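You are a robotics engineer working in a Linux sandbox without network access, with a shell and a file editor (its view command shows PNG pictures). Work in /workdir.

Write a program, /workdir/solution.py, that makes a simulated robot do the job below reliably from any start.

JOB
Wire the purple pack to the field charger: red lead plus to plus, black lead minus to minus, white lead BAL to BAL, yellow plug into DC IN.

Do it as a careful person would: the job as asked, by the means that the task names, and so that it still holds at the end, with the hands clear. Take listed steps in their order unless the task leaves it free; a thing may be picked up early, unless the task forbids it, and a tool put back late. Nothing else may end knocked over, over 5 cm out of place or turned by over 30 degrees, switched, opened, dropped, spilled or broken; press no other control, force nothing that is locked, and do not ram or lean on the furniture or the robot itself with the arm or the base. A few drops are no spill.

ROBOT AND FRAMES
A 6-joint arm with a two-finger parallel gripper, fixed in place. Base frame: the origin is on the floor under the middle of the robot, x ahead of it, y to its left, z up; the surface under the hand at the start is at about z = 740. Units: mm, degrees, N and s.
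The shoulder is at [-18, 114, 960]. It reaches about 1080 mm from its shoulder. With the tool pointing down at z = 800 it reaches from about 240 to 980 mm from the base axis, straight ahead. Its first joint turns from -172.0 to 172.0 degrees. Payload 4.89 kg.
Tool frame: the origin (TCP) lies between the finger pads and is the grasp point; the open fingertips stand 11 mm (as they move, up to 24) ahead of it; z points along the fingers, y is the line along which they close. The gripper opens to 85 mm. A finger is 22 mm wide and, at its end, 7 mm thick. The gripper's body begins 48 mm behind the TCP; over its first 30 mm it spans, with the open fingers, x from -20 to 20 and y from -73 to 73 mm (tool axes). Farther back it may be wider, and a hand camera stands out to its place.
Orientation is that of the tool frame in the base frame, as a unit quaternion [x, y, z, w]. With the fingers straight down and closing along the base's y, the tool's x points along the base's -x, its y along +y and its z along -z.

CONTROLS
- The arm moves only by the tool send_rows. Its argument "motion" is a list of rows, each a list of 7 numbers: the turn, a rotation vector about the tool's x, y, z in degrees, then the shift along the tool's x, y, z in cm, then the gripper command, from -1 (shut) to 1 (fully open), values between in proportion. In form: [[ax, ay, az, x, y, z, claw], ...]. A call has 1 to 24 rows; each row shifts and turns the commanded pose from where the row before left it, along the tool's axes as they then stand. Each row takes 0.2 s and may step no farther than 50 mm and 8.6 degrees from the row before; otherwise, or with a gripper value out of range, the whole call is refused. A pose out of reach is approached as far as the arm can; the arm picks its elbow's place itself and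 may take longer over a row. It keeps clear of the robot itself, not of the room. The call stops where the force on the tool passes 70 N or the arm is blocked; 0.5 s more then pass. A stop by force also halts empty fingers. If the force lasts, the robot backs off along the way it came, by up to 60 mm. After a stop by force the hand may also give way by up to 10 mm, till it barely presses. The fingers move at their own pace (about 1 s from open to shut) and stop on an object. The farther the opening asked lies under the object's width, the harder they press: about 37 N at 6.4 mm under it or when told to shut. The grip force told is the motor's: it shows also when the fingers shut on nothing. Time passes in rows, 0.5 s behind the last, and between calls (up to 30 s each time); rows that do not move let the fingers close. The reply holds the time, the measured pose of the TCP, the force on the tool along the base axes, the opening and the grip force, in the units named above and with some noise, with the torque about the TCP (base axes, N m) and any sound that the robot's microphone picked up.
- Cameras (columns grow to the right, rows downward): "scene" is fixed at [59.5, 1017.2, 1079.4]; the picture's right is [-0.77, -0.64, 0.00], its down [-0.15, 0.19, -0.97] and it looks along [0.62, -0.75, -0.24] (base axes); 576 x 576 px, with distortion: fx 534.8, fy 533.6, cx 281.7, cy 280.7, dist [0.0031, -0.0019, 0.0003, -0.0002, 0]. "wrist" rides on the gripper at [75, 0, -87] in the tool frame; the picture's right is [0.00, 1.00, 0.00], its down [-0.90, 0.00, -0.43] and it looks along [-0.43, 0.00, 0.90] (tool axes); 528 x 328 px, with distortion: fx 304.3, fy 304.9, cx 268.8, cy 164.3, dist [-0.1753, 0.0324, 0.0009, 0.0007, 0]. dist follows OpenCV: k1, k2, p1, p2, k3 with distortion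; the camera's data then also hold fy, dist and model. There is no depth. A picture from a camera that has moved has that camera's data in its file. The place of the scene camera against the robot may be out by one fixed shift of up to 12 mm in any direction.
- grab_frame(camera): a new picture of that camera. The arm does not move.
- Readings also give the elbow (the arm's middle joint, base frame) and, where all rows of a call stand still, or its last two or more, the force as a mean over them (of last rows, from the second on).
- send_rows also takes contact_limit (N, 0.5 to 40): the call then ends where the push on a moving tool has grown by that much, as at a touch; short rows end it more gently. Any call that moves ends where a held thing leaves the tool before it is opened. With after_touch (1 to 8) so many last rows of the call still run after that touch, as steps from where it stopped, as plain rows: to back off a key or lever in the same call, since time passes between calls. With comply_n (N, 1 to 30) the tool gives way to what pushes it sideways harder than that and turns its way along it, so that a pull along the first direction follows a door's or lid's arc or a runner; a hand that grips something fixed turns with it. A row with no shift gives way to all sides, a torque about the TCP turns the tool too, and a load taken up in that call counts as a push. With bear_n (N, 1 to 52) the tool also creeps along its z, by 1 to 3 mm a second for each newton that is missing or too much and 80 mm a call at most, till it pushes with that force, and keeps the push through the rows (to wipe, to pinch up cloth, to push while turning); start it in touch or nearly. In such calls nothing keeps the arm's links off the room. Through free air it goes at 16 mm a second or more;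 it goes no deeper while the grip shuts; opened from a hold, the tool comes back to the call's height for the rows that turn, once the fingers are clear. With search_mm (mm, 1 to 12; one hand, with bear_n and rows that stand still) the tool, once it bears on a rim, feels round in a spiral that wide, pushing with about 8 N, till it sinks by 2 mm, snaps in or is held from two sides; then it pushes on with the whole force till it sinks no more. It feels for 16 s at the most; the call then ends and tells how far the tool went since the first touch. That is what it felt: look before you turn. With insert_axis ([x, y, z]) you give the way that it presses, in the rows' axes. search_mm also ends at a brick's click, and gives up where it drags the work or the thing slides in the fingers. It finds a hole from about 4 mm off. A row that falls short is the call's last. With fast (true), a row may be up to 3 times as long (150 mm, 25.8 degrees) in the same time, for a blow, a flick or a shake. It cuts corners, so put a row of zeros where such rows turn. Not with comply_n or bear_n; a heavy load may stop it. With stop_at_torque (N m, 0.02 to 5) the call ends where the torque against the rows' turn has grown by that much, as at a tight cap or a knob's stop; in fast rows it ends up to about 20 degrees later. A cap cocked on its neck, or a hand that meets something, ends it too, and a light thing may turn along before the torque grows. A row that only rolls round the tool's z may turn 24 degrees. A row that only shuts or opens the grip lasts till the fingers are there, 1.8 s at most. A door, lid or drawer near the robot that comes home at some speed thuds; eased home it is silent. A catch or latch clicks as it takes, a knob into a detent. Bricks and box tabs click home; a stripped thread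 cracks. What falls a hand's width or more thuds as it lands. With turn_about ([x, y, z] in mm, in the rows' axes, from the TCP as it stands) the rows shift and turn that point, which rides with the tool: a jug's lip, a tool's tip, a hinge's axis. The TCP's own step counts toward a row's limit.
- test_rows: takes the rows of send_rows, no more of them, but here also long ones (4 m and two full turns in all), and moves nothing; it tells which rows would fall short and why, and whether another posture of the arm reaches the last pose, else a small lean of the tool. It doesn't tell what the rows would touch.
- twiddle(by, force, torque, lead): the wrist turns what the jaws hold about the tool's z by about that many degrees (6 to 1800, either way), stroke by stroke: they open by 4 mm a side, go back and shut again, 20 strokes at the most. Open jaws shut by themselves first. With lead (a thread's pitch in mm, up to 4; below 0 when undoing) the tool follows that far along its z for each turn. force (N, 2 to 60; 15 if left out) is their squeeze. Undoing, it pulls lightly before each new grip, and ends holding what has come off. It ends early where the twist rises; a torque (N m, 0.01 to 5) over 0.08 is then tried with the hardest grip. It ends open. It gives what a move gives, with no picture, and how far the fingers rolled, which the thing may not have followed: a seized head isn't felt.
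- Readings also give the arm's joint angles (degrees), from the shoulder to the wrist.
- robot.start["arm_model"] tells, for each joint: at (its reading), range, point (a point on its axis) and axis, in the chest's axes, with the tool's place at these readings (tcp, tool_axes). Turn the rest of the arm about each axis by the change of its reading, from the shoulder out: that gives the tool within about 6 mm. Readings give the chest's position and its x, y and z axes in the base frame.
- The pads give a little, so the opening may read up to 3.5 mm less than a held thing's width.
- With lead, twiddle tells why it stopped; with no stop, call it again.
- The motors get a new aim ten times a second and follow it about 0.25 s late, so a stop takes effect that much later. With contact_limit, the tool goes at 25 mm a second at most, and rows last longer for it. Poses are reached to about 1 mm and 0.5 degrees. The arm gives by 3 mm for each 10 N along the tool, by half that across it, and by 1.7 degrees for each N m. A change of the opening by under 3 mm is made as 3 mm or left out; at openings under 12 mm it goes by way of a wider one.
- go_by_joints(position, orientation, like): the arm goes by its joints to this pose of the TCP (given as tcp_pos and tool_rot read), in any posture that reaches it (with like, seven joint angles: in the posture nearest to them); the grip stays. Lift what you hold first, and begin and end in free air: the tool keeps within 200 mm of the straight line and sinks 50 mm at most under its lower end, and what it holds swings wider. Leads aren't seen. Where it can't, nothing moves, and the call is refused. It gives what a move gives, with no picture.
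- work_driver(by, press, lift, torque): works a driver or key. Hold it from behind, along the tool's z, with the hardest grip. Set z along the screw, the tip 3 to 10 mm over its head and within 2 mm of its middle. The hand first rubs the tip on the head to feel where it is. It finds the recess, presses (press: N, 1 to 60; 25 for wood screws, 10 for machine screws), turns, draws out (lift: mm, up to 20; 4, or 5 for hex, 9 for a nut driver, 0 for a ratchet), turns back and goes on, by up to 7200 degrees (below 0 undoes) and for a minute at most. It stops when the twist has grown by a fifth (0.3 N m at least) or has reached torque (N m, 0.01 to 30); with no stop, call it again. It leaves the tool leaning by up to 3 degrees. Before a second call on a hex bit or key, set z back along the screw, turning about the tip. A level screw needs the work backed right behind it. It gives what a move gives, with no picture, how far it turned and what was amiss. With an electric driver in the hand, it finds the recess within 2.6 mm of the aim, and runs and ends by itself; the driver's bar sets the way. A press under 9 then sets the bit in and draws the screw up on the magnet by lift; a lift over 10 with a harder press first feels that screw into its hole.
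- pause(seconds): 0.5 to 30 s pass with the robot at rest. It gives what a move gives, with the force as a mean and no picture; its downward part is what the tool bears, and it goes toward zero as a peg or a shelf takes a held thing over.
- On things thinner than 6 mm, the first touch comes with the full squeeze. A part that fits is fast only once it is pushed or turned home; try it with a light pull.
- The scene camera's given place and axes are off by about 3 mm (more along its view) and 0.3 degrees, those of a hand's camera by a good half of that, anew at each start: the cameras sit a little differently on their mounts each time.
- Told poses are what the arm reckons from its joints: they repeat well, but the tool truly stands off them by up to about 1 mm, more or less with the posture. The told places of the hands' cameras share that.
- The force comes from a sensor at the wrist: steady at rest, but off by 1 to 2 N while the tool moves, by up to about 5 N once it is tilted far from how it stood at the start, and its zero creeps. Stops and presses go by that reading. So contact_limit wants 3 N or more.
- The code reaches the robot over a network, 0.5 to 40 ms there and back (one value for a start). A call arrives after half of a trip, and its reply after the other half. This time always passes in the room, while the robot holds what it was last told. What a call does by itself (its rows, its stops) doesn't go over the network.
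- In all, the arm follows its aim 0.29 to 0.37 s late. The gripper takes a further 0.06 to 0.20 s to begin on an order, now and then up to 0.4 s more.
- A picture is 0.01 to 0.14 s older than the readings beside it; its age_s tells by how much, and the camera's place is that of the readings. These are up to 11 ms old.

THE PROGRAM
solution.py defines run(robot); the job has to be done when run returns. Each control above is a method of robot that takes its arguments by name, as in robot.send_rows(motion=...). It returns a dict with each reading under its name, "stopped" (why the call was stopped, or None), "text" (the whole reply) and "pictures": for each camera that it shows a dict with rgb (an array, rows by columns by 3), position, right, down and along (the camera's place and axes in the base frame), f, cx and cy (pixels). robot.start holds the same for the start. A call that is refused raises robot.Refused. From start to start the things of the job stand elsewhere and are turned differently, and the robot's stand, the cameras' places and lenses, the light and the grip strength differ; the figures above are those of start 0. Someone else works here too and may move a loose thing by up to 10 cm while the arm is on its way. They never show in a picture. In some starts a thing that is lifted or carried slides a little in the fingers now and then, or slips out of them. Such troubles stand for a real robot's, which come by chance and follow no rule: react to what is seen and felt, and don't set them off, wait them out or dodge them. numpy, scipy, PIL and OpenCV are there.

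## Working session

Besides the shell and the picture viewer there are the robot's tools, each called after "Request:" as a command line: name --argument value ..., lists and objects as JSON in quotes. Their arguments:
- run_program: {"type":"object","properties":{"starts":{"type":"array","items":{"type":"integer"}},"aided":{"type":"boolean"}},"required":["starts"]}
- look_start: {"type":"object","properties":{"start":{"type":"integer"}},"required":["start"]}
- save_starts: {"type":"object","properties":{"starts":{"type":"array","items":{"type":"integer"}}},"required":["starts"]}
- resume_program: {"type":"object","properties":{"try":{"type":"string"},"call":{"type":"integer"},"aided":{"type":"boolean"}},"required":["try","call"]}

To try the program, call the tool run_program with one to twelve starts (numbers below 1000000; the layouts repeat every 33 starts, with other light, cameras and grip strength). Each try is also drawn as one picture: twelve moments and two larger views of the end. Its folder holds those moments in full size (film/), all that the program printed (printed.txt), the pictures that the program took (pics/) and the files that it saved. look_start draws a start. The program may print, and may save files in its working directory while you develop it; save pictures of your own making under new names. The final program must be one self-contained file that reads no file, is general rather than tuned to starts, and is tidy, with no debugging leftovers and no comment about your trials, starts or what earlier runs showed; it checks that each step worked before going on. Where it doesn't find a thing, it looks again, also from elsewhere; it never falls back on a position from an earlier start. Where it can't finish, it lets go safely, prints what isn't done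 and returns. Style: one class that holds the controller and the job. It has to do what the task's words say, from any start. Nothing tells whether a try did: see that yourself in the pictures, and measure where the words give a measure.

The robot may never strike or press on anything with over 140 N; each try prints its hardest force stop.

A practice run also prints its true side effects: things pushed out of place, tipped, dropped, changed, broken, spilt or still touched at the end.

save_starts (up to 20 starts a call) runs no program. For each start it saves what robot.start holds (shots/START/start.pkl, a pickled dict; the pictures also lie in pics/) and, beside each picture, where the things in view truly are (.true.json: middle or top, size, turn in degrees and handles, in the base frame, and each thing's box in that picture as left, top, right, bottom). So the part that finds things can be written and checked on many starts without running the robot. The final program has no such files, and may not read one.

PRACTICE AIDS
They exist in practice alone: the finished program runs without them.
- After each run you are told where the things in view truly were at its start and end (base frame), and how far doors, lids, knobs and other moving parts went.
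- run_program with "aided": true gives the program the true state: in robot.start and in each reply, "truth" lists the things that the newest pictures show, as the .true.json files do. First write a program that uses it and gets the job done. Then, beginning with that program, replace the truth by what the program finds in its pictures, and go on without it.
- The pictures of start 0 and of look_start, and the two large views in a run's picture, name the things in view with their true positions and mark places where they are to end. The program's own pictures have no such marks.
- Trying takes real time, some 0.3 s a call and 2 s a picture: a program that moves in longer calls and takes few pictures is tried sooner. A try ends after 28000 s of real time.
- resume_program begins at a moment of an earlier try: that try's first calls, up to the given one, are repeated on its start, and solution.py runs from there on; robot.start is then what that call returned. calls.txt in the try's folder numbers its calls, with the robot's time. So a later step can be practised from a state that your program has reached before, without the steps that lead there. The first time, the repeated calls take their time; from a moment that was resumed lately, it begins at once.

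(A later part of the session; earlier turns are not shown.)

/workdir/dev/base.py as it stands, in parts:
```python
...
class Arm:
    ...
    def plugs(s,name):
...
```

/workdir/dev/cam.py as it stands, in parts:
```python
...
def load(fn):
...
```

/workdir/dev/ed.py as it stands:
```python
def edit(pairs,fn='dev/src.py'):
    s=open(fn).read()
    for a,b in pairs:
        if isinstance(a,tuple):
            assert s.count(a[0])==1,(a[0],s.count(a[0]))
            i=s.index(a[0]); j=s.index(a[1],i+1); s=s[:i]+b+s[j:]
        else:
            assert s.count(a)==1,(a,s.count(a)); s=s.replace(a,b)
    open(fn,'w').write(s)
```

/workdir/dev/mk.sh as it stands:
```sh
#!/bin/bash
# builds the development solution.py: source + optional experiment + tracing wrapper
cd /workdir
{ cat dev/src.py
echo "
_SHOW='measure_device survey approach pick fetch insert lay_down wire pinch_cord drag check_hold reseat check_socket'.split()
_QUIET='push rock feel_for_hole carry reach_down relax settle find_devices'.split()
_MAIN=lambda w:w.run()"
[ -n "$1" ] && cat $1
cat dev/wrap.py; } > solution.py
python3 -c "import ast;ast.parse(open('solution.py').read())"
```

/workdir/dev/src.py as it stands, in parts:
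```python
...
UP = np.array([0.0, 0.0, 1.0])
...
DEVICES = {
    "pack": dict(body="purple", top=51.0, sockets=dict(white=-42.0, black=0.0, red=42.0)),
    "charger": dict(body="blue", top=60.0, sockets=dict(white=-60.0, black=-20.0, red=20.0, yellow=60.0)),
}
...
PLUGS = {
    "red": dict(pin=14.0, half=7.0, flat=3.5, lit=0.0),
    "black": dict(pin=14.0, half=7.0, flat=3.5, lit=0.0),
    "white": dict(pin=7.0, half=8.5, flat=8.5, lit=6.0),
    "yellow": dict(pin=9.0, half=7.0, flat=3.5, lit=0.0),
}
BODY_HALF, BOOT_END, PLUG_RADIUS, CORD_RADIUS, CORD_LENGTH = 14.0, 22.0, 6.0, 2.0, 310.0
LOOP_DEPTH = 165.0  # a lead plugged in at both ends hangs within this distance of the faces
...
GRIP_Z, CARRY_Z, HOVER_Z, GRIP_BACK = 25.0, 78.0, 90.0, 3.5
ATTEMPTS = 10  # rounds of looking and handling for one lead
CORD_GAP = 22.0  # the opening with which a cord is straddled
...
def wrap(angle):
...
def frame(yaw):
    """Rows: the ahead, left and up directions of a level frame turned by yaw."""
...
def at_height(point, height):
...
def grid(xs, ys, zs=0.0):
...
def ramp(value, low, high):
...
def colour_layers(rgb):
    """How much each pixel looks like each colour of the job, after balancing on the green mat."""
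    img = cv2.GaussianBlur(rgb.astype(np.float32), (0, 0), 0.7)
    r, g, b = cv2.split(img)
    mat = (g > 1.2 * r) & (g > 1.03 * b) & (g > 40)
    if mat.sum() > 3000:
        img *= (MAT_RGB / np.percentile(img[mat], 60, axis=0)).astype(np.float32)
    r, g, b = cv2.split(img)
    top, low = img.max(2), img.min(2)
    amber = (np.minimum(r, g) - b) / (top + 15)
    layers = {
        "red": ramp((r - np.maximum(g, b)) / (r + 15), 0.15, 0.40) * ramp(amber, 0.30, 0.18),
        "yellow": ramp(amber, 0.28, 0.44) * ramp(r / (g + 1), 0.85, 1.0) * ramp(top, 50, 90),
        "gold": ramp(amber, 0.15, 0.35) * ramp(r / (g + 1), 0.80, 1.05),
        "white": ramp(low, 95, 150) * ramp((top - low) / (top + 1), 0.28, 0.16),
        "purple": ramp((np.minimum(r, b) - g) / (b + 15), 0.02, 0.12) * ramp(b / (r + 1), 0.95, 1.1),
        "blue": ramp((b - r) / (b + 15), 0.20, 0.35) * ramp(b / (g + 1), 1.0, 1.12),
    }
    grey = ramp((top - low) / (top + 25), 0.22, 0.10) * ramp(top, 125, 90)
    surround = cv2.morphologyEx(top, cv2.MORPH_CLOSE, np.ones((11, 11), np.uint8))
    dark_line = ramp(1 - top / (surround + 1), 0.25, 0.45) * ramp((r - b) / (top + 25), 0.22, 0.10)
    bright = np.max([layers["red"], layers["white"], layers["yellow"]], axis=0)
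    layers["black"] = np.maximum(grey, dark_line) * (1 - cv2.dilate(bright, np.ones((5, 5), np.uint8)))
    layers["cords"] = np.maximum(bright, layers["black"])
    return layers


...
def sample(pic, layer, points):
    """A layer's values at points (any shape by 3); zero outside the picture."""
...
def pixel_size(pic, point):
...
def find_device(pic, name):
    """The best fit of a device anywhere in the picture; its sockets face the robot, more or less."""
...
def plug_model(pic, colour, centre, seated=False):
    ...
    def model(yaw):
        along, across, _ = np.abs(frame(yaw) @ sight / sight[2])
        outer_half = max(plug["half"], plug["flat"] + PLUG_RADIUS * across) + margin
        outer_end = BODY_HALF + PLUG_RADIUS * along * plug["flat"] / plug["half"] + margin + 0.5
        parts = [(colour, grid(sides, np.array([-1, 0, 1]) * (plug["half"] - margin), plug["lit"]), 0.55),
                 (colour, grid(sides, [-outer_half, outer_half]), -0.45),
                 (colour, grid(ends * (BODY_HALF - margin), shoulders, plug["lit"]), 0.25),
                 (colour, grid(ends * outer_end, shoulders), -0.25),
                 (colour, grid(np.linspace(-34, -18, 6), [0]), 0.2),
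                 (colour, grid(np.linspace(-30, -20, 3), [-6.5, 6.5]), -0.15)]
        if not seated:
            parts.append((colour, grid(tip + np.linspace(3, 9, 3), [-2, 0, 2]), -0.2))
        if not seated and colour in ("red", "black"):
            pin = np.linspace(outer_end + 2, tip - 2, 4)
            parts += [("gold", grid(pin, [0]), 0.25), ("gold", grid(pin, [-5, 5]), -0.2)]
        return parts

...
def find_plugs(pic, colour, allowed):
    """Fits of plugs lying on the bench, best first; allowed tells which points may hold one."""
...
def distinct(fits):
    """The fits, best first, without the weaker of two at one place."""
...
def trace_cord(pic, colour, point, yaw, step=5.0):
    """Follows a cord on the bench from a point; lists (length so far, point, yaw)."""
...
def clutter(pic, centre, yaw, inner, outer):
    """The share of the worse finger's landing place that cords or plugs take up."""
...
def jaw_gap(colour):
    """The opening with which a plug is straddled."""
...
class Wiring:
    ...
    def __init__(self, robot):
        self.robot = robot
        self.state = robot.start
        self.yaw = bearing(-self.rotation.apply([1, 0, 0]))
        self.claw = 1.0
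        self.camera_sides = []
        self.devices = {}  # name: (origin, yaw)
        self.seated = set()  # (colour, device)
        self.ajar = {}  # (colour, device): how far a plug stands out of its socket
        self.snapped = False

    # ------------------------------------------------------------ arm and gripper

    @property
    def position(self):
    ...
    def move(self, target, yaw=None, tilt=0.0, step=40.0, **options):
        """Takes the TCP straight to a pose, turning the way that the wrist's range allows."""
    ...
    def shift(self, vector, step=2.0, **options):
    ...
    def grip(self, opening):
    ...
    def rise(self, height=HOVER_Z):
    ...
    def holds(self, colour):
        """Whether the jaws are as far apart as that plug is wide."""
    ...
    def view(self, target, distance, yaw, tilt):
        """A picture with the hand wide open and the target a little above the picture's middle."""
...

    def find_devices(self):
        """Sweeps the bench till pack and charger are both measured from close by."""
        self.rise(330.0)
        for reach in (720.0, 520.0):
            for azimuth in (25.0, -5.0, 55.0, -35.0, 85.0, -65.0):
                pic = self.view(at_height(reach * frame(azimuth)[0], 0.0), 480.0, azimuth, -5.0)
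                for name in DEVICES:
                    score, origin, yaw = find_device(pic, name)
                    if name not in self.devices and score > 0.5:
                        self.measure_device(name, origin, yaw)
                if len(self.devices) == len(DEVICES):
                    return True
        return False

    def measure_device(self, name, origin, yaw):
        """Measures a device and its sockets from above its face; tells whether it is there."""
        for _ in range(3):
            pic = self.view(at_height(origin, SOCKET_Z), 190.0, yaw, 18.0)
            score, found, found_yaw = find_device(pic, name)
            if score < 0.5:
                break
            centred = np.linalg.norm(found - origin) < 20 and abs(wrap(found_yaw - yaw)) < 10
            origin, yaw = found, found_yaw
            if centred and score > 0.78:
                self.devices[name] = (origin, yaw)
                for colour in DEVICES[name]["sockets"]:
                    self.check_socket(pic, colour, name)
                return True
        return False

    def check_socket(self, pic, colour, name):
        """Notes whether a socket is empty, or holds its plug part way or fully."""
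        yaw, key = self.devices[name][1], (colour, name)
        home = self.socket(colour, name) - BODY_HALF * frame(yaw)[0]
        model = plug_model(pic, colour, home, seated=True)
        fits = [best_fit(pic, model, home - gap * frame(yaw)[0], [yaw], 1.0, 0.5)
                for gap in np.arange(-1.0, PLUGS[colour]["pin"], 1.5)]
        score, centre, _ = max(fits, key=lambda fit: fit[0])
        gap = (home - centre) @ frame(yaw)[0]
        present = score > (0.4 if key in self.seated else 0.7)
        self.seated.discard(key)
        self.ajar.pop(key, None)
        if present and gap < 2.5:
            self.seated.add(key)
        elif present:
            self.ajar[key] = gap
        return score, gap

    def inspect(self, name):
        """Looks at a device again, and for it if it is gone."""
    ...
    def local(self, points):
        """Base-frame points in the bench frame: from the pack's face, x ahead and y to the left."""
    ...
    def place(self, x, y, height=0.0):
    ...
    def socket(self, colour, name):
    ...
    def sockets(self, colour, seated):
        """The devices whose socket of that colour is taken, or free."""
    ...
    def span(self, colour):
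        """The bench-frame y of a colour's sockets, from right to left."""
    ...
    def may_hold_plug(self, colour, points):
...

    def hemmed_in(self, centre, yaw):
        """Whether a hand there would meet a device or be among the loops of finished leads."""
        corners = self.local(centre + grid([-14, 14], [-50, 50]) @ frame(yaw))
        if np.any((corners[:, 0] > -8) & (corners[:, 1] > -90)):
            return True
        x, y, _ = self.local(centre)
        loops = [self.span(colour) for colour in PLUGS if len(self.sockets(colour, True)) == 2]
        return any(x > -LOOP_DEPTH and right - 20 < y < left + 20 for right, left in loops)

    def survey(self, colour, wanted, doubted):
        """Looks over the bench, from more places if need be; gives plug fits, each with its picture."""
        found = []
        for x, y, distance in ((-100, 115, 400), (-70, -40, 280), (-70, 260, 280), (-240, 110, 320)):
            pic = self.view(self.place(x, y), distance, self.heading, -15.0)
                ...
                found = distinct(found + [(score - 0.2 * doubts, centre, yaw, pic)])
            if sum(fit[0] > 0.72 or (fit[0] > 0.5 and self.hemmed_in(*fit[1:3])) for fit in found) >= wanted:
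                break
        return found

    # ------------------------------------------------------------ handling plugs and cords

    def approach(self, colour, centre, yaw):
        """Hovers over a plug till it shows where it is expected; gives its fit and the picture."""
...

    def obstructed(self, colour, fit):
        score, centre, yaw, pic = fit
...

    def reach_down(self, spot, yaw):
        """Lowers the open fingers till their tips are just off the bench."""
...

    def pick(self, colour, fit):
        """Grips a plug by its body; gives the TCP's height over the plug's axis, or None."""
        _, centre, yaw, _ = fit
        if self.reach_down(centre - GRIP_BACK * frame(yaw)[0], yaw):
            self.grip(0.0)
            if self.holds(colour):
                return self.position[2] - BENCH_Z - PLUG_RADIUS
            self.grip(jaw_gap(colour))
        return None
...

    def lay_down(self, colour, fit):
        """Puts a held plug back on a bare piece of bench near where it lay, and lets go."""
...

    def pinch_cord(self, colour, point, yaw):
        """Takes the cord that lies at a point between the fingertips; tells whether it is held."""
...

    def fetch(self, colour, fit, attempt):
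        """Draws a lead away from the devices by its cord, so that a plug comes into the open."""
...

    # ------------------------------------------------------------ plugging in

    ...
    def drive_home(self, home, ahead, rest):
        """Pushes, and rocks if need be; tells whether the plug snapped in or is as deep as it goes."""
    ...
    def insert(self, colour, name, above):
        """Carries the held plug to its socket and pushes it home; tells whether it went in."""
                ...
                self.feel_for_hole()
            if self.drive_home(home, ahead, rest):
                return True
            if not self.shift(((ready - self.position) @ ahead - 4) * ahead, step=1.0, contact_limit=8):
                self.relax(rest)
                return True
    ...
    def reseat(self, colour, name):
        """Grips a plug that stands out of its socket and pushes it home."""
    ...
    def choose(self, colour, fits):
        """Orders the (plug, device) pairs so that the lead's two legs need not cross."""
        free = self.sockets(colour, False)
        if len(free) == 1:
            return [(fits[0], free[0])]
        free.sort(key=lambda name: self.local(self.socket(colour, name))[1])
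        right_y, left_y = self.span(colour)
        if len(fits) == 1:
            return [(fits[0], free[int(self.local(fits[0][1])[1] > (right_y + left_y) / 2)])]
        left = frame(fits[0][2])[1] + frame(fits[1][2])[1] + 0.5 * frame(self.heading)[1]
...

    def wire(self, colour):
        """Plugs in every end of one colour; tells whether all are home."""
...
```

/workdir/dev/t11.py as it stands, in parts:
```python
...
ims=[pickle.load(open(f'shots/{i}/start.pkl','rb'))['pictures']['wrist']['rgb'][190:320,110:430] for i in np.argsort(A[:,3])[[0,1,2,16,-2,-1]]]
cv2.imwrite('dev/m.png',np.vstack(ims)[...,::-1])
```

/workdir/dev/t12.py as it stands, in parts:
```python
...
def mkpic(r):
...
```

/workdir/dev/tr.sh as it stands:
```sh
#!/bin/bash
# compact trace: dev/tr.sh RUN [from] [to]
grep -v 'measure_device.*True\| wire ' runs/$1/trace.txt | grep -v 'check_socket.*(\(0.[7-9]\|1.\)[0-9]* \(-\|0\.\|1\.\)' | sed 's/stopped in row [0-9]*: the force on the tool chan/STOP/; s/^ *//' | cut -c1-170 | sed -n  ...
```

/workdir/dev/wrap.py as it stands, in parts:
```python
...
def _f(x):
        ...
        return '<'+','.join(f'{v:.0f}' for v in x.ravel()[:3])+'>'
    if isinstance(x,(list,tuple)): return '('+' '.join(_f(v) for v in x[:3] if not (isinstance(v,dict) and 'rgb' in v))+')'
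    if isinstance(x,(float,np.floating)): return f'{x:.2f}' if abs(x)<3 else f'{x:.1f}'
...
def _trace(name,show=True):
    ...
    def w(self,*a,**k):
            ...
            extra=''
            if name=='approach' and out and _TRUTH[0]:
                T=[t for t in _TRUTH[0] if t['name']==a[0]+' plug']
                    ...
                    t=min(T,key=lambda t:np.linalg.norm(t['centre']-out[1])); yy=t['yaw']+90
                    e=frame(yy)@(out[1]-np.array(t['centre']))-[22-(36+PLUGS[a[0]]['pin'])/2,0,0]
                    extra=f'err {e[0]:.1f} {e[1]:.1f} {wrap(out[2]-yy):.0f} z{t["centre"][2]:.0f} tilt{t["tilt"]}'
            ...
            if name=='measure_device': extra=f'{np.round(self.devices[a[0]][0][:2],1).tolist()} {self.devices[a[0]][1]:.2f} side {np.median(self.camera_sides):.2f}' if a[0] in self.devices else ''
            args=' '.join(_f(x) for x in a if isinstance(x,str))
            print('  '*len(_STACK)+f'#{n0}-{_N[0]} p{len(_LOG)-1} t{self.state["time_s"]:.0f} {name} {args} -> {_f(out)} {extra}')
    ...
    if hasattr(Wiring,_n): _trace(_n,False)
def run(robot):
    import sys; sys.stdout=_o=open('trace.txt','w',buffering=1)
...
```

```bash
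cd /workdir; cat > /tmp/e.py <<'E'
import sys; sys.path.insert(0,'dev')
from ed import edit
edit([
('''"white": ramp(low, 95, 150) * ramp((top - low) / (top + 1), 0.28, 0.16),''',
 '''"white": ramp(low, 85, 130) * ramp((top - low) / (top + 1), 0.32, 0.22) * ramp(r / (g + 1), 0.82, 0.92),'''),
('''        if not seated and colour in ("red", "black"):''','''        if not seated and colour == "white":
            parts += [(colour, grid([tip - margin], [-3, 0, 3], 2.0), 0.15), (colour, grid([tip + 3 * along + margin], [-3, 0, 3]), -0.15)]
        if not seated and colour in ("red", "black"):'''),
(('    def find_devices(','    def measure_device('),'''    def find_devices(self):
        """Sweeps the bench till pack and charger are both measured from close by."""
        self.rise(330.0)
        for reach in (820.0, 620.0):
            for azimuth in (25.0, -5.0, 50.0, 10.0, 38.0, -30.0, 75.0, -60.0):
                pic = self.view(at_height(reach * frame(azimuth)[0], 0.0), 480.0, azimuth, -5.0)
                sightings = [(*find_device(pic, name), name) for name in DEVICES if name not in self.devices]
                for score, origin, yaw, name in sorted(sightings, key=lambda fit: -fit[0]):
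                    if score > 0.5 and name not in self.devices and self.measure_device(name, origin, yaw):
                        self.look_beside(origin, yaw)
                if len(self.devices) == len(DEVICES):
                    return True
        return False

    def look_beside(self, origin, yaw):
        """Looks for a missing device on either side of one that was found."""
        for name in DEVICES:
            for side in (1, -1) if name == "charger" else (-1, 1):
                if name not in self.devices:
                    self.measure_device(name, origin + side * 195.0 * frame(yaw)[1], yaw)

'''),
('''        present = score > (0.4 if key in self.seated else 0.7)
        self.seated.discard(key)
        self.ajar.pop(key, None)
        if present and gap < 2.5:''','''        felt_home = key in self.seated
        present = score > (0.35 if felt_home else 0.5)
        self.seated.discard(key)
        self.ajar.pop(key, None)
        if present and gap < (5.0 if felt_home else 1.5):'''),
(('    def hemmed_in(','    def survey('),'''    def cramped(self, centre, yaw):
        """Whether a hand that takes something there would meet a device or a seated plug."""
        x, y, _ = self.local(centre + grid([-14, 14], [-50, 50]) @ frame(yaw)).T
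        if np.any((x > -8) & (y > -90)):
            return True
        x, y, _ = self.local(centre + np.vstack([grid([-14, 14], [-26, 0, 26]), grid([-24, 30], [0])]) @ frame(yaw)).T
        return any(np.any((x > -50) & (np.abs(y - self.local(self.socket(*key))[1]) < 14)) for key in self.seated)

    def looped(self, colour, point):
        """Whether a point lies where the loops of the leads before this one hang."""
        x, y, _ = self.local(point)
        spans = [self.span(other) for other in list(PLUGS)[:list(PLUGS).index(colour)]]
        return any(x > -LOOP_DEPTH and span[0] - 15 < y < span[-1] + 15 for span in spans)

    def hemmed_in(self, colour, centre, yaw):
        return self.looped(colour, centre) or self.cramped(centre, yaw)

'''),
('(fit[0] > 0.5 and self.hemmed_in(*fit[1:3]))','(fit[0] > 0.55 and self.hemmed_in(colour, *fit[1:3]))'),
(('    def obstructed(','    def reach_down('),'''    def grip_place(self, colour, fit):
        """How far behind a plug's middle the fingers find room, the usual place first; or None."""
        _, centre, yaw, pic = fit
        inner = PLUGS[colour]["half"] + 2.0 + 2.0 * pixel_size(pic, centre)
        for back in (GRIP_BACK, -2.0, -7.0, -12.0):
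            spot = centre - back * frame(yaw)[0]
            if not self.cramped(spot, yaw) and clutter(pic, spot, yaw, inner, jaw_gap(colour) / 2 + 8) < 0.06:
                return back
        return None

'''),
('''    def pick(self, colour, fit):''','''    def pick(self, colour, fit, back):'''),
('if self.reach_down(centre - GRIP_BACK * frame(yaw)[0], yaw):','if self.reach_down(centre - back * frame(yaw)[0], yaw):'),
(('    def lay_down(','    def pinch_cord('),'''    def lay_down(self, colour, fit, height=CARRY_Z):
        """Puts a held plug on a bare piece of bench near where it lay, and lets go."""
        _, centre, yaw, pic = fit
        if self.state["gripper_width"] > 3:
            axes = frame(yaw)
            bed = grid(np.arange(-26, 30, 3), np.arange(-24, 25, 3)) @ axes

            def cost(spot):
                crowd = sum(sample(pic, other, spot + bed).mean() for other in PLUGS if other != colour)
                crossing = self.looped(colour, spot) != self.looped(colour, centre)
                return self.cramped(spot, yaw) + crossing + crowd + 2e-4 * np.linalg.norm(spot - centre - 20 * axes[0])

            spot = min(centre + grid(np.arange(-30, 41, 10), np.arange(-30, 31, 10)) @ axes, key=cost)
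            self.move(at_height(self.position, height), step=4.0, contact_limit=7)
            self.move(at_height(spot, height), yaw, step=5.0, contact_limit=7)
            self.move(at_height(self.position, GRIP_Z), step=3.0, contact_limit=4)
        self.grip(jaw_gap(colour))

'''),
(('    def fetch(','    # ------------------------------------------------------------ plugging'),'''    def fetch(self, colour, fit, swerve=0):
        """Draws a lead back by its cord, so that a plug comes into the open; tells whether it came."""
        score, centre, yaw, pic = fit
        anchors = [self.socket(colour, name) - (BODY_HALF + BOOT_END) * frame(self.heading)[0]
                   for name in self.sockets(colour, True)]
        loose = len(self.sockets(colour, False)) == 2
        looped = self.looped(colour, centre)
        path = trace_cord(pic, colour, centre - BOOT_END * frame(yaw)[0], yaw + 180)
        spots = [(length, point, way) for length, point, way in path
                 if 25 <= length <= CORD_LENGTH - 100 and not self.hemmed_in(colour, point, way)
                 and clutter(pic, point, way, 6.0, 20.0) < 0.04 and sample(pic, colour, point) > 0.4]
        if not spots:
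            return False
        best_length = CORD_LENGTH / 2 if looped and loose else 35.0
        length, point, way = min(spots, key=lambda spot: abs(spot[0] - best_length))
        if not self.pinch_cord(colour, point, way):
            return False

        x, y, _ = self.local(self.position)
        back = np.clip(self.local(centre)[0] + LOOP_DEPTH + 45, 50, 170) if looped else 50.0
        middle = self.local(self.devices["charger"][0])[1] / 2
        aside = np.clip(middle - y, -0.5 * back, 0.5 * back) if looped and loose else swerve * 0.6 * back
        target = self.place(x - back, y + aside)
        for anchor in anchors:
            out = at_height(target, 0.0) - at_height(anchor, 0.0)
            slack = CORD_LENGTH - length - 35 if score > 0.65 else np.linalg.norm(point - anchor) + 25
            target = anchor + out * min(1.0, slack / np.linalg.norm(out))
        self.shift(3 * UP)
        came = self.move(at_height(target, GRIP_Z + 3), step=3.0, contact_limit=4)
        self.grip(CORD_GAP)
        return came

    def clear(self, colour):
        """Draws a lead out from where the loops of the leads before it hang; gives its plugs."""
        for last in (False, False, True):
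            fits = self.loose_plugs(colour)
            inside = [fit for fit in fits if self.looped(colour, fit[1])]
            if last or not inside or self.snags[colour] > 1:
                break
            if not self.fetch(colour, max(inside, key=lambda fit: self.local(fit[1])[0])):
                self.snags[colour] += 1
        return fits

'''),
('''        self.snapped = False

''','''        self.snapped = False
        self.snags = dict.fromkeys(PLUGS, 0)  # how often a lead would not be drawn out
        self.doubted = []  # places where a close look showed no plug

'''),
(('    def survey(','    # ------------------------------------------------------------ handling'),'''    def loose_plugs(self, colour):
        """Looks over the bench, from more places if need be; gives plug fits, each with its picture."""
        wanted, found = len(self.sockets(colour, False)), []
        for x, y, distance in ((-110, 115, 400), (-240, 115, 340), (-70, -40, 280), (-70, 260, 280)):
            pic = self.view(self.place(x, y), distance, self.heading, -15.0)
            for score, centre, yaw in find_plugs(pic, colour, lambda points: self.may_hold_plug(colour, points)):
                doubts = sum(np.linalg.norm(centre - place) < 25 for place in self.doubted)
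                found = distinct(found + [(score - 0.2 * doubts, centre, yaw, pic)])
            if sum(fit[0] > 0.72 for fit in found) >= wanted:
                break
        return [fit for fit in found if fit[0] > 0.55][:wanted] or found[:1]

'''),
('''        if len(free) == 1:
            return [(fits[0], free[0])]
''','''        if len(free) == 1:
            return [(fits[0], free[0])]
        inside = [(fit, "charger") for fit in fits if self.looped(colour, fit[1])]
        if len(inside) == 1:
            return inside
'''),
(('    def wire(','def run(robot)'),'''    def plug_one(self, colour, swerve):
        """One round for a lead: plugs in an end, or else brings one to where it can be gripped."""
        fits = self.clear(colour)
        if not fits:
            return
        fit, name = min(self.choose(colour, fits), key=lambda pair: self.grip_place(colour, pair[0]) != GRIP_BACK)
        close = self.approach(colour, *fit[1:3])
        if close is None:
            self.doubted.append(fit[1])
            if fit[0] < 0.72 and self.hemmed_in(colour, *fit[1:3]):
                self.fetch(colour, fit, swerve)
            return
        back = self.grip_place(colour, close)
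        above = None if back is None else self.pick(colour, close, back)
        if above is None:
            self.fetch(colour, (*close[:3], fit[3]), swerve)
        elif back != GRIP_BACK:
            self.lay_down(colour, close, GRIP_Z + 7)
        else:
            if self.insert(colour, name, above):
                self.grip(jaw_gap(colour))
            else:
                self.lay_down(colour, close)
            self.inspect(name)

    def wire(self, colour):
        """Plugs in every end of one colour; tells whether all are home."""
        self.doubted.clear()
        for attempt in range(ATTEMPTS):
            free = self.sockets(colour, False)
            ajar = [name for name in free if (colour, name) in self.ajar]
            if ajar:
                self.reseat(colour, ajar[0])
            elif free:
                self.plug_one(colour, (0, 0, 1, -1)[attempt % 4])
        return not self.sockets(colour, False)

    def run(self):
        if not self.find_devices():
            print("Not done: the pack and the charger were not found.")
            return
        for colour in PLUGS:
            if colour == "black" and self.sockets("white", False):
                self.clear("white")  # it still slips out under the red loop, which black will weigh down
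            if not self.wire(colour):
                break
        self.rise(200.0)
        for colour in PLUGS:
            for name in self.sockets(colour, False):
                print(f"Not done: the {colour} plug is not in the {name}.")


'''),
('''            if self.drive_home(home, ahead, rest):
                return True
''','''            if self.drive_home(home, ahead, rest):
                self.seated.add((colour, name))
                return True
'''),
('''            if self.holds(colour):
                self.drive_home(home, ahead, rest)
''','''            if self.holds(colour) and self.drive_home(home, ahead, rest):
                self.seated.add((colour, name))
'''),
])
edit([("measure_device survey","measure_device loose_plugs")],'dev/mk.sh')
edit([("('+' '.join(_f(v) for v in x[:3]","('+' '.join(_f(v) for v in x[:3]"),
("if name=='approach' and out and _TRUTH[0]:","if name=='approach' and out and _TRUTH[0]:"),
("                    e=frame(yy)@","                    yy+=180*(abs(wrap(out[2]-yy))>90 and t['tilt']>90)\n                    e=frame(yy)@"),
("            args=' '","            if name=='pick': extra+=f' back {a[2]}'\n            args=' '"),
],'dev/wrap.py')
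E
python3 /tmp/e.py && dev/mk.sh
cat > dev/t13.py <<'E'
import sys,glob; sys.path.insert(0,'dev')
from t12 import *
# accuracy of plug fits in all close pictures
E={c:[] for c in PLUGS}
for fn in sorted(sum((glob.glob(f'runs/{p}*/log.pkl') for p in sys.argv[2:]),[])):
    for k,(n,r) in enumerate(pickle.load(open(fn,'rb'))):
        if 'approach' not in n or not r.get('truth'): continue
        pic=mkpic(r)
        for t in r['truth']:
            col=t['name'].split()[0]
            if not t['name'].endswith(' plug') or col not in sys.argv[1] or t['centre'][2]>750 or t['tilt']>90: continue
            yy=t['yaw']+90; b=np.array(t['centre'])+frame(yy)[0]*(22-(36+PLUGS[col]['pin'])/2)
            if np.linalg.norm((b-r['tcp_pos'])[:2])>25: continue
            F=find_plugs(pic,col,lambda p:np.linalg.norm((p-b)[...,:2],axis=-1)<30)
            if F: s,c,y=F[0]; e=frame(yy)@(c-b); E[col].append(f'{fn[14:-8]}/{k}:{s:.2f},{e[0]:.1f},{e[1]:.1f},{wrap(y-yy):.0f}')
for c in E: print(c,*E[c])
E
python3 dev/t13.py white 013 014
```

```text
red
black
white 0/12:1.10,-1.8,-0.3,-0 0/16:1.09,-2.1,-0.6,0 1/24:1.05,-1.0,-0.2,-0 1/30:1.02,-1.6,-1.0,1 13/25:1.11,-0.1,-0.4,-0 13/29:1.11,-0.2,0.3,-0 2/31:0.76,-0.5,-0.8,-2 2/34:0.80,0.1,-1.2,-1 2/37:0.67,0.8,0.3,2 2/40:0.81,0.0,-1.0,-1 2/43:0.77,0.2,-1.8,-1 2/46:0.78,-0.1,-1.0,-2 4/25:1.11,-1.1,-0.3,0 4/29:1.11,-1.9,-0.2,0 8/24:1.05,-1.0,0.3,1 8/30:0.97,-0.6,0.7,0 8/36:0.98,-0.2,1.1,1 8/42:0.97,-1.0,1.2,0 8/43:1.06,-0.9,1.4,0 8/44:0.95,-0.8,1.3,1 8/50:0.97,-0.6,1.2,-1 8/51:1.08,-0.8,1.2,-0 8/52:0.95,-0.6,1.2,0 8/57:1.01,-1.1,0.3,1 8/62:1.01,-0.9,0.6,0 8/67:0.88,-0.9,1.0,0 8/72:0.97,-0.6,0.4,-0
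yellow
```

Request:
run_program --starts '[2,14,15,20,25,10]' --aided true

```text
start 2: the program ran to its end; ended at 434 s after 267 calls; force stops 0; side effects: none; picture: runs/015_start2/film.png
truly, at the start (base frame, mm): white lead middle [469.0, 423.0, 744.0]; white plug middle [548.0, 498.0, 746.0], turned -73.0 degrees; white plug middle [575.0, 400.0, 746.0], turned -75.0 degrees; red lead middle [493.0, 418.0, 742.0]; red plug middle [599.0, 455.0, 746.0], turned -99.0 degrees; red plug middle [583.0, 350.0, 746.0], turned -98.0 degrees; black lead middle [522.0, 232.0, 742.0]; black plug middle [611.0, 299.0, 746.0], turned -80.0 degrees; black plug middle [629.0, 197.0, 746.0], turned -80.0 degrees; yellow supply lead middle [554.0, 715.0, 743.0]; yellow plug middle [568.0, 687.0, 746.0], turned -87.0 degrees; purple hard-case pack middle [722.0, 325.0, 767.0], turned -90.0 degrees; orange receiver middle [508.0, 0.0, 748.0], turned -170.0 degrees; green receiver battery middle [608.0, 0.0, 755.0], turned -6.0 degrees; yellow battery keeper middle [403.0, -5.0, 744.0], turned -96.0 degrees
truly, at the end (base frame, mm): white lead middle [596.0, 372.0, 758.0]; white plug middle [684.0, 460.0, 771.0], turned -90.0 degrees; white plug middle [685.0, 283.0, 772.0], turned -90.0 degrees; red lead middle [596.0, 453.0, 756.0]; red plug middle [688.0, 540.0, 772.0], turned -90.0 degrees; red plug middle [689.0, 367.0, 772.0], turned -90.0 degrees; black lead middle [597.0, 413.0, 758.0]; black plug middle [688.0, 500.0, 772.0], turned -90.0 degrees; black plug middle [689.0, 325.0, 772.0], turned -90.0 degrees; yellow supply lead middle [601.0, 635.0, 750.0]; yellow plug middle [685.0, 580.0, 772.0], turned -91.0 degrees; purple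 hard-case pack middle [722.0, 325.0, 767.0], turned -90.0 degrees; grey scrap tray middle [603.0, 845.0, 751.0], turned -90.0 degrees
seated 7/7 pics 40 {' fetch ': 3, ' lay_down ': 0, ' reseat ': 0, 'rock': 1, 'feel_for': 1, 'Traceback': 0, 'left the': 0}

start 14: the program ran to its end; ended at 378 s after 227 calls; force stops 0; side effects: none; picture: runs/015_start14/film.png
truly, at the start (base frame, mm): white lead middle [464.0, 612.0, 742.0]; white plug middle [561.0, 659.0, 746.0], turned -92.0 degrees; white plug middle [557.0, 556.0, 746.0], turned -92.0 degrees; red lead middle [525.0, 436.0, 744.0]; red plug middle [609.0, 512.0, 746.0], turned -74.0 degrees; red plug middle [633.0, 412.0, 746.0], turned -76.0 degrees; black lead middle [461.0, 379.0, 742.0]; black plug middle [550.0, 446.0, 746.0], turned -82.0 degrees; black plug middle [567.0, 343.0, 746.0], turned -81.0 degrees; yellow supply lead middle [575.0, 744.0, 743.0]; yellow plug middle [630.0, 711.0, 746.0], turned -83.0 degrees
truly, at the end (base frame, mm): white lead middle [596.0, 421.0, 759.0]; white plug middle [685.0, 510.0, 772.0], turned -90.0 degrees; white plug middle [685.0, 333.0, 772.0], turned -90.0 degrees; red lead middle [596.0, 503.0, 756.0]; red plug middle [688.0, 590.0, 772.0], turned -90.0 degrees; red plug middle [689.0, 417.0, 772.0], turned -90.0 degrees; black lead middle [596.0, 462.0, 758.0]; black plug middle [688.0, 550.0, 772.0], turned -90.0 degrees; black plug middle [689.0, 375.0, 772.0], turned -90.0 degrees; yellow supply lead middle [599.0, 690.0, 750.0]; yellow plug middle [685.0, 630.0, 772.0], turned -90.0 degrees; purple hard-case pack middle [722.0, 375.0, 767.0], turned -90.0 degrees; grey scrap tray middle [603.0, 895.0, 751.0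], turned -90.0 degrees
seated 7/7 pics 36 {' fetch ': 2, ' lay_down ': 0, ' reseat ': 0, 'rock': 0, 'feel_for': 0, 'Traceback': 0, 'left the': 0}

start 15: the program ran to its end; ended at 361 s after 222 calls; force stops 0; side effects: none; picture: runs/015_start15/film.png
truly, at the start (base frame, mm): white lead middle [461.0, 598.0, 742.0]; white plug middle [552.0, 657.0, 746.0], turned -86.0 degrees; white plug middle [560.0, 553.0, 746.0], turned -86.0 degrees; red lead middle [483.0, 467.0, 742.0]; red plug middle [592.0, 495.0, 746.0], turned -103.0 degrees; red plug middle [567.0, 394.0, 746.0], turned -103.0 degrees; black lead middle [547.0, 202.0, 742.0]; black plug middle [617.0, 289.0, 746.0], turned -67.0 degrees; black plug middle [659.0, 194.0, 746.0], turned -67.0 degrees; yellow supply lead middle [556.0, 770.0, 743.0]; yellow plug middle [570.0, 736.0, 746.0], turned -93.0 degrees; green receiver battery middle [608.0, 50.0, 755.0], turned -6.0 degrees; orange receiver middle [508.0, 50.0, 748.0], turned -170.0 degrees; black servo middle [558.0, -40.0, 762.0], turned 84.0 degrees; black servo middle [488.0, -40.0, 762.0], turned -82.0 degrees; black servo middle [628.0, -40.0, 762.0], turned -95.0 degrees
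truly, at the end (base frame, mm): white lead middle [596.0, 422.0, 757.0]; white plug middle [684.0, 510.0, 771.0], turned -90.0 degrees; white plug middle [685.0, 334.0, 772.0], turned -90.0 degrees; red lead middle [596.0, 504.0, 756.0]; red plug middle [688.0, 590.0, 772.0], turned -90.0 degrees; red plug middle [689.0, 418.0, 772.0], turned -90.0 degrees; black lead middle [596.0, 463.0, 757.0]; black plug middle [688.0, 550.0, 772.0], turned -90.0 degrees; black plug middle [689.0, 376.0, 772.0], turned -90.0 degrees; yellow supply lead middle [600.0, 685.0, 750.0]; yellow plug middle [685.0, 630.0, 772.0], turned -90.0 degrees; purple hard-case pack middle [722.0, 376.0, 767.0], turned -90.0 degrees; grey scrap tray middle [603.0, 895.0, 751.0], turned -90.0 degrees
seated 7/7 pics 37 {' fetch ': 1, ' lay_down ': 0, ' reseat ': 0, 'rock': 1, 'feel_for': 0, 'Traceback': 0, 'left the': 0}

start 20: the program ran to its end; ended at 350 s after 215 calls; force stops 0; side effects: none; picture: runs/015_start20/film.png
truly, at the start (base frame, mm): white lead middle [552.0, 610.0, 742.0]; white plug middle [641.0, 673.0, 746.0], turned -83.0 degrees; white plug middle [653.0, 569.0, 746.0], turned -83.0 degrees; red lead middle [525.0, 442.0, 742.0]; red plug middle [613.0, 512.0, 746.0], turned -79.0 degrees; red plug middle [633.0, 410.0, 746.0], turned -79.0 degrees; black lead middle [540.0, 208.0, 742.0]; black plug middle [606.0, 299.0, 746.0], turned -63.0 degrees; black plug middle [652.0, 206.0, 746.0], turned -63.0 degrees; yellow supply lead middle [561.0, 754.0, 743.0]; yellow plug middle [591.0, 710.0, 746.0], turned -96.0 degrees; black servo middle [488.0, -40.0, 762.0], turned -82.0 degrees; black servo middle [558.0, -40.0, 762.0],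 turned 84.0 degrees; red switch unit middle [398.0, -50.0, 752.0], turned -78.0 degrees; orange receiver middle [508.0, 50.0, 748.0], turned -170.0 degrees; yellow battery keeper middle [403.0, 45.0, 744.0], turned -96.0 degrees
truly, at the end (base frame, mm): white lead middle [596.0, 421.0, 759.0]; white plug middle [684.0, 510.0, 772.0], turned -90.0 degrees; white plug middle [685.0, 333.0, 772.0], turned -90.0 degrees; red lead middle [596.0, 503.0, 756.0]; red plug middle [688.0, 590.0, 772.0], turned -90.0 degrees; red plug middle [689.0, 417.0, 772.0], turned -90.0 degrees; black lead middle [596.0, 462.0, 757.0]; black plug middle [688.0, 550.0, 772.0], turned -90.0 degrees; black plug middle [689.0, 375.0, 772.0], turned -90.0 degrees; yellow supply lead middle [600.0, 684.0, 750.0]; yellow plug middle [685.0, 630.0, 772.0], turned -90.0 degrees; purple hard-case pack middle [722.0, 375.0, 767.0], turned -90.0 degrees; grey scrap tray middle [603.0, 895.0, 751.0], turned -90.0 degrees
seated 7/7 pics 36 {' fetch ': 1, ' lay_down ': 0, ' reseat ': 0, 'rock': 0, 'feel_for': 0, 'Traceback': 0, 'left the': 0}

start 25: the program ran to its end; ended at 442 s after 262 calls; force stops 0; side effects: none; picture: runs/015_start25/film.png
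truly, at the start (base frame, mm): white lead middle [486.0, 613.0, 742.0]; white plug middle [585.0, 657.0, 746.0], turned -95.0 degrees; white plug middle [577.0, 553.0, 746.0], turned -95.0 degrees; red lead middle [500.0, 388.0, 744.0]; red plug middle [608.0, 423.0, 746.0], turned -99.0 degrees; red plug middle [586.0, 314.0, 746.0], turned -103.0 degrees; black lead middle [543.0, 292.0, 742.0]; black plug middle [627.0, 367.0, 746.0], turned -77.0 degrees; black plug middle [651.0, 266.0, 746.0], turned -76.0 degrees; yellow supply lead middle [570.0, 761.0, 743.0]; yellow plug middle [614.0, 735.0, 746.0], turned -95.0 degrees
truly, at the end (base frame, mm): white lead middle [597.0, 421.0, 759.0]; white plug middle [685.0, 510.0, 772.0], turned -90.0 degrees; white plug middle [685.0, 333.0, 772.0], turned -90.0 degrees; red lead middle [596.0, 504.0, 756.0]; red plug middle [688.0, 590.0, 772.0], turned -90.0 degrees; red plug middle [689.0, 417.0, 772.0], turned -90.0 degrees; black lead middle [597.0, 462.0, 757.0]; black plug middle [688.0, 550.0, 772.0], turned -90.0 degrees; black plug middle [689.0, 375.0, 772.0], turned -90.0 degrees; yellow supply lead middle [600.0, 681.0, 750.0]; yellow plug middle [685.0, 630.0, 772.0], turned -90.0 degrees; purple hard-case pack middle [722.0, 375.0, 767.0], turned -90.0 degrees; grey scrap tray middle [603.0, 895.0, 751.0], turned -90.0 degrees
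seated 7/7 pics 42 {' fetch ': 3, ' lay_down ': 0, ' reseat ': 0, 'rock': 0, 'feel_for': 0, 'Traceback': 0, 'left the': 0}

start 10: the program ran to its end; ended at 370 s after 212 calls; force stops 0; side effects: none; picture: runs/015_start10/film.png
truly, at the start (base frame, mm): white lead middle [502.0, 49.0, 742.0]; white plug middle [585.0, 118.0, 746.0], turned -78.0 degrees; white plug middle [606.0, 20.0, 746.0], turned -78.0 degrees; red lead middle [574.0, -37.0, 744.0]; red plug middle [719.0, -39.0, 746.0], turned -105.0 degrees; red plug middle [557.0, -161.0, 746.0], turned -156.0 degrees; black lead middle [599.0, -153.0, 742.0]; black plug middle [669.0, -69.0, 746.0], turned -72.0 degrees; black plug middle [719.0, -187.0, 746.0], turned -84.0 degrees; yellow supply lead middle [675.0, 302.0, 743.0]; yellow plug middle [730.0, 277.0, 746.0], turned -93.0 degrees; yellow battery keeper middle [503.0, -405.0, 744.0], turned -96.0 degrees; orange receiver middle [608.0, -400.0, 748.0], turned -170.0 degrees; red switch unit middle [498.0, -500.0, 752.0], turned -78.0 degrees; black servo middle [588.0, -490.0, 762.0], turned -82.0 degrees; green receiver battery middle [708.0, -400.0, 755.0], turned -6.0 degrees
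truly, at the end (base frame, mm): white lead middle [696.0, -29.0, 760.0]; white plug middle [785.0, 60.0, 772.0], turned -90.0 degrees; white plug middle [785.0, -117.0, 772.0], turned -90.0 degrees; red lead middle [696.0, 55.0, 756.0]; red plug middle [788.0, 140.0, 772.0], turned -90.0 degrees; red plug middle [789.0, -33.0, 772.0], turned -90.0 degrees; black lead middle [696.0, 11.0, 757.0]; black plug middle [788.0, 100.0, 772.0], turned -90.0 degrees; black plug middle [789.0, -75.0, 772.0], turned -90.0 degrees; yellow supply lead middle [700.0, 232.0, 750.0]; yellow plug middle [785.0, 180.0, 772.0], turned -90.0 degrees; purple hard-case pack middle [822.0, -75.0, 767.0], turned -90.0 degrees; grey scrap tray middle [703.0, 445.0, 751.0], turned -90.0 degrees
seated 7/7 pics 34 {' fetch ': 0, ' lay_down ': 1, ' reseat ': 0, 'rock': 1, 'feel_for': 1, 'Traceback': 0, 'left the': 0}
```

```bash
cd /workdir; cp dev/src.py dev/src_v1.py; for s in 2 10 15; do echo "== $s"; dev/tr.sh 015_start$s 1 200 | grep -v 'check_socket\|pinch' | sed 's/ (0\.[0-5].*//' | cut -c1-125 | grep -B4 -A3 'rock\|feel_for\|lay_down\|fetch.*False'; done; echo; dev/tr.sh 015_start25 1 200 | grep -B2 fetch | grep -v pinch | cut -c1-125
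```

```text
== 2
#83-86 p14 t135 loose_plugs black -> ((1.15 <-94,-27,6> 9.2) (1.05 <-77,-131,6> 8.5)) 
#86-89 p15 t139 approach black -> (1.07 <-92,-27,6> 9.6) err -1.9 0.4 -0 z746 tilt90 clutter 0.00
#89-93 p15 t146 pick black -> 18.9 w 13.6 back 3.5
#102 push [-34.9, 176.1, 51.2] F [-1, 0, -1] w 12.0 STOP
#103 rock [-34.8, 176.4, 51.1] F [-20, -4, 4] w 12.0 
#111 feel_for_hole [-19.5, 175.0, 48.1] F [-1, -2, 2] w 12.0 stopped in row 3: it sank and bears again, or heard: snap
#93-112 p16 t187 insert black charger -> True 
#117-120 p18 t196 loose_plugs black -> ((1.19 <-86,-51,6> -58.9)) 
#120-123 p19 t201 approach black -> (1.22 <-85,-50,6> -58.1) err -1.0 0.0 -0 z746 tilt90 clutter 0.00
== 10
#20-30 p5 t56 insert red charger -> True 
#35-38 p7 t64 loose_plugs red -> ((1.22 <-221,-37,6> -98.5)) 
#38-41 p8 t70 approach red -> (1.19 <-221,-37,6> -98.9) err 0.5 -0.3 0 z746 tilt89 clutter 0.22
#41-45 p8 t77 pick red -> 19.1 w 14.0 back -7.0
#45-49 p8 t83 lay_down red -> None 
#49-53 p9 t89 loose_plugs red -> ((1.21 <-185,-46,6> -101.5)) 
#53-56 p10 t94 approach red -> (1.24 <-185,-45,6> -100.4) err 0.7 0.5 1 z747 tilt87 clutter 0.00
#56-60 p10 t102 pick red -> 19.0 w 13.2 back 3.5
--
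#78-81 p14 t135 loose_plugs black -> ((1.09 <-132,9,6> 13.8) (0.89 <-84,-114,6> 2.62)) 
#81-84 p15 t139 approach black -> (1.09 <-132,9,6> 13.4) err -0.5 -0.8 0 z746 tilt90 clutter 0.00
#84-88 p15 t146 pick black -> 18.6 w 13.5 back 3.5
#97 push [-33.6, 176.4, 50.2] F [-2, 0, 0] w 11.6 STOP
#98 rock [-33.1, 176.4, 50.2] F [-19, 1, 2] w 11.6 
#106 feel_for_hole [-18.3, 175.5, 42.6] F [-1, 0, -1] w 11.6 stopped in row 3: it sank and bears again, or heard: snap
#88-106 p16 t196 insert black charger -> True 
#111-114 p18 t204 loose_plugs black -> ((1.12 <-92,-59,6> -61.1)) 
#114-117 p19 t209 approach black -> (1.24 <-93,-59,6> -60.0) err 0.4 -0.5 0 z746 tilt90 clutter 0.00
== 15
#172-175 p29 t275 loose_plugs white -> ((1.07 <-186,183,6> 87.8)) 
#175-178 p30 t280 approach white -> (1.01 <-183,183,6> 88.5) err 0.8 -0.8 0 z746 tilt90 clutter 0.00
#178-182 p30 t287 pick white -> 19.4 w 16.8 back 3.5
#190 push [-20.6, 134.8, 50.3] F [2, 0, -1] w 16.8 STOP
#191 rock [-16.4, 134.7, 50.5] F [-17, -4, 2] w 16.8  heard: snap
#182-194 p31 t313 insert white charger -> True 
#199-202 p33 t322 loose_plugs yellow -> ((0.91 <-131,364,6> -4.5)) 
#202-205 p34 t327 approach yellow -> (0.90 <-129,361,6> -3.0) err -1.2 -0.3 0 z746 tilt90 clutter 0.00

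#43-46 p8 t77 pick red -> None w 24.4 back 3.5
#46-57 p9 t95 fetch red -> True w 22.3
--
#61-64 p11 t106 approach red -> (1.16 <-156,-22,6> -84.9) err -0.7 1.1 -1 z750 tilt94 clutter 0.19
#64-74 p12 t124 fetch red -> True w 22.3
--
#103-106 p17 t177 loose_plugs white -> ((1.03 <-115,283,6> 1.12) (0.97 <-123,178,6> -2.25)) 
#106-117 p18 t200 fetch white -> True w 22.1
```

```bash
cd /workdir; cat > dev/pm.py <<'E'
# dev/pm.py scale ncols [crop x0,x1,y0,y1] run:idx,idx ...
import sys,pickle,cv2,numpy as np
sc=float(sys.argv[1]); nc=int(sys.argv[2]); a=sys.argv[3:]; crop=None
if a[0]=='crop': crop=list(map(int,a[1].split(','))); a=a[2:]
ims=[]
for spec in a:
    run,idx=spec.split(':'); L=pickle.load(open(f'runs/{run}/log.pkl','rb'))
    for i in (map(int,idx.split(',')) if idx[0].isdigit() else [k for k,(n,r) in enumerate(L) if n.endswith(idx)]):
        im=L[i][1]['pictures']['wrist']['rgb'][...,::-1]
        if crop: im=im[crop[2]:crop[3],crop[0]:crop[1]]
        im=cv2.resize(im,None,fx=sc,fy=sc,interpolation=cv2.INTER_CUBIC); cv2.putText(im,f'{run[9:]}/{i}',(3,im.shape[0]-6),0,.5,(0,255,255),1); ims.append(im)
while len(ims)%nc: ims.append(np.zeros_like(ims[0]))
cv2.imwrite('dev/m.png',np.vstack([np.hstack(ims[i:i+nc]) for i in range(0,len(ims),nc)]))
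E
python3 dev/pm.py 1.8 8 crop 218,320,110,300 015_start2:16,20 015_start10:16,20,5 014_start13:13,17 015_start15:31
python3 - <<'E'
import pickle,numpy as np
for run,idx in (('015_start2',(16,20)),('015_start10',(16,20,5)),('014_start13',(13,17)),('015_start15',(31,))):
    L=pickle.load(open(f'/workdir/runs/{run}/log.pkl','rb'))
    for i in idx:
        r=L[i][1]; p=np.array(r['tcp_pos']); T=[t for t in r['truth'] if t['name'].endswith(' plug')]
        t=min(T,key=lambda t:np.linalg.norm(t['centre']-p+[0,0,19])); print(run,i,L[i][0],r['gripper_width'],(t['centre']-p).round(1),t['yaw'],t['tilt'],t['foot_top_z'],r['force'])
E
```

```text
015_start2 16 wire/insert 12.0 [  8.2  -0.1 -14.9] -90.0 90 [767.0, 784.0] [0.8, -0.4, -0.6]
015_start2 20 wire/insert 13.6 [  7.8  -0.4 -18.4] -91.0 90 [766.0, 778.0] [0.7, 0.6, 0.2]
015_start10 16 wire/insert 11.6 [  5.8  -0.2 -10.6] -91.0 91 [772.0, 790.0] [0.1, 0.4, -0.1]
015_start10 20 wire/insert 13.5 [  6.1   0.1 -18.6] -90.0 90 [766.0, 779.0] [0.3, -0.1, 0.9]
015_start10 5 wire/insert 13.5 [  5.7   0.  -18.6] -90.0 91 [765.0, 778.0] [0.5, -0.4, -0.5]
014_start13 13 wire/insert 12.7 [  4.3   5.6 -17.5] -45.0 91 [765.0, 782.0] [-0.4, -0.2, 0.0]
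014_start13 17 wire/insert 13.6 [  4.5   6.3 -18.6] -45.0 90 [766.0, 778.0] [-0.4, 0.1, -0.1]
015_start15 31 wire/insert 16.8 [  2.1   0.4 -20.4] -90.0 96 [763.0, 779.0] [-0.2, 0.1, 0.6]
```

View /workdir/dev/m.png

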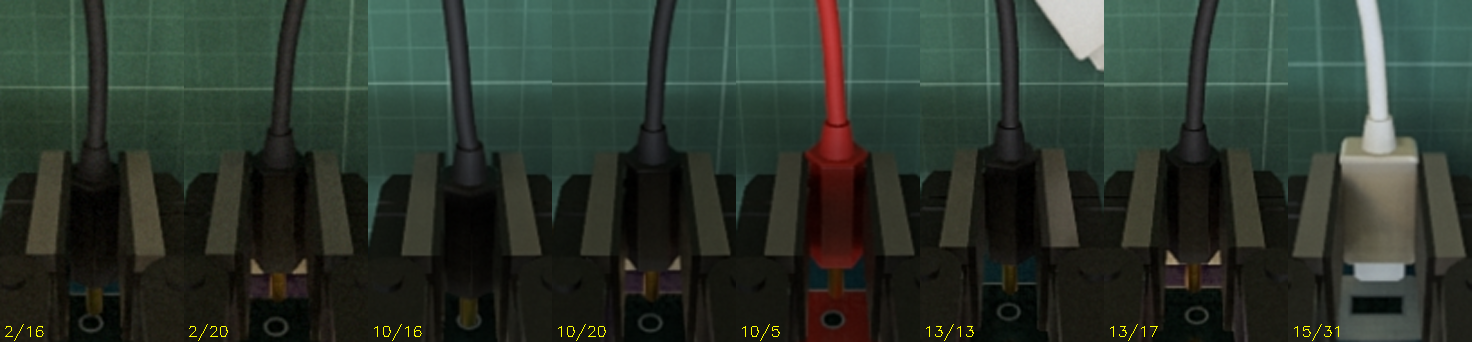

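```bash
cd /workdir; dev/tr.sh 015_start25 5 24 | sed 's/ (0\.[0-5].*//' | cut -c1-135; python3 dev/pm.py 0.9 3 015_start25:7,8,10,11,13,14
```

```text
#29 push [-17.2, 215.1, 50.6] F [-16, -7, 2] w 13.2 
#19-32 p5 t57 insert red charger -> True 
#37-40 p7 t66 loose_plugs red -> ((1.19 <-122,-40,6> -69.2)) 
#40-43 p8 t71 approach red -> (1.22 <-119,-39,6> -68.5) err -1.8 1.1 -0 z747 tilt90 clutter 0.00
#46 reach_down [-120.8, -35.3, 27.6] F [0, 0, 1] w 24.4 STOPg
#43-46 p8 t77 pick red -> None w 24.4 back 3.5
#46-54 p9 t89 pinch_cord red -> True 
#46-57 p9 t95 fetch red -> True w 22.3
#57-61 p10 t100 loose_plugs red -> ((1.19 <-159,-23,6> -84.9)) 
#61-64 p11 t106 approach red -> (1.16 <-156,-22,6> -84.9) err -0.7 1.1 -1 z750 tilt94 clutter 0.19
#64-71 p12 t117 pinch_cord red -> True 
#64-74 p12 t124 fetch red -> True w 22.3
#74-78 p13 t129 loose_plugs red -> ((1.21 <-202,11,6> -86.2)) 
#78-81 p14 t135 approach red -> (1.15 <-200,12,6> -86.6) err -1.9 0.1 -1 z746 tilt90 clutter 0.00
#81-85 p14 t142 pick red -> 19.4 w 13.7 back 3.5
#94 push [-15.6, 41.8, 51.7] F [-10, -1, 2] w 13.7  heard: snap
#95 push [-15.4, 41.7, 51.8] F [-15, -2, 3] w 13.7 
#85-98 p15 t168 insert red pack -> True 
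#103-106 p17 t177 loose_plugs white -> ((1.03 <-115,283,6> 1.12) (0.97 <-123,178,6> -2.25)) 
#106-113 p18 t190 pinch_cord white -> True 
```

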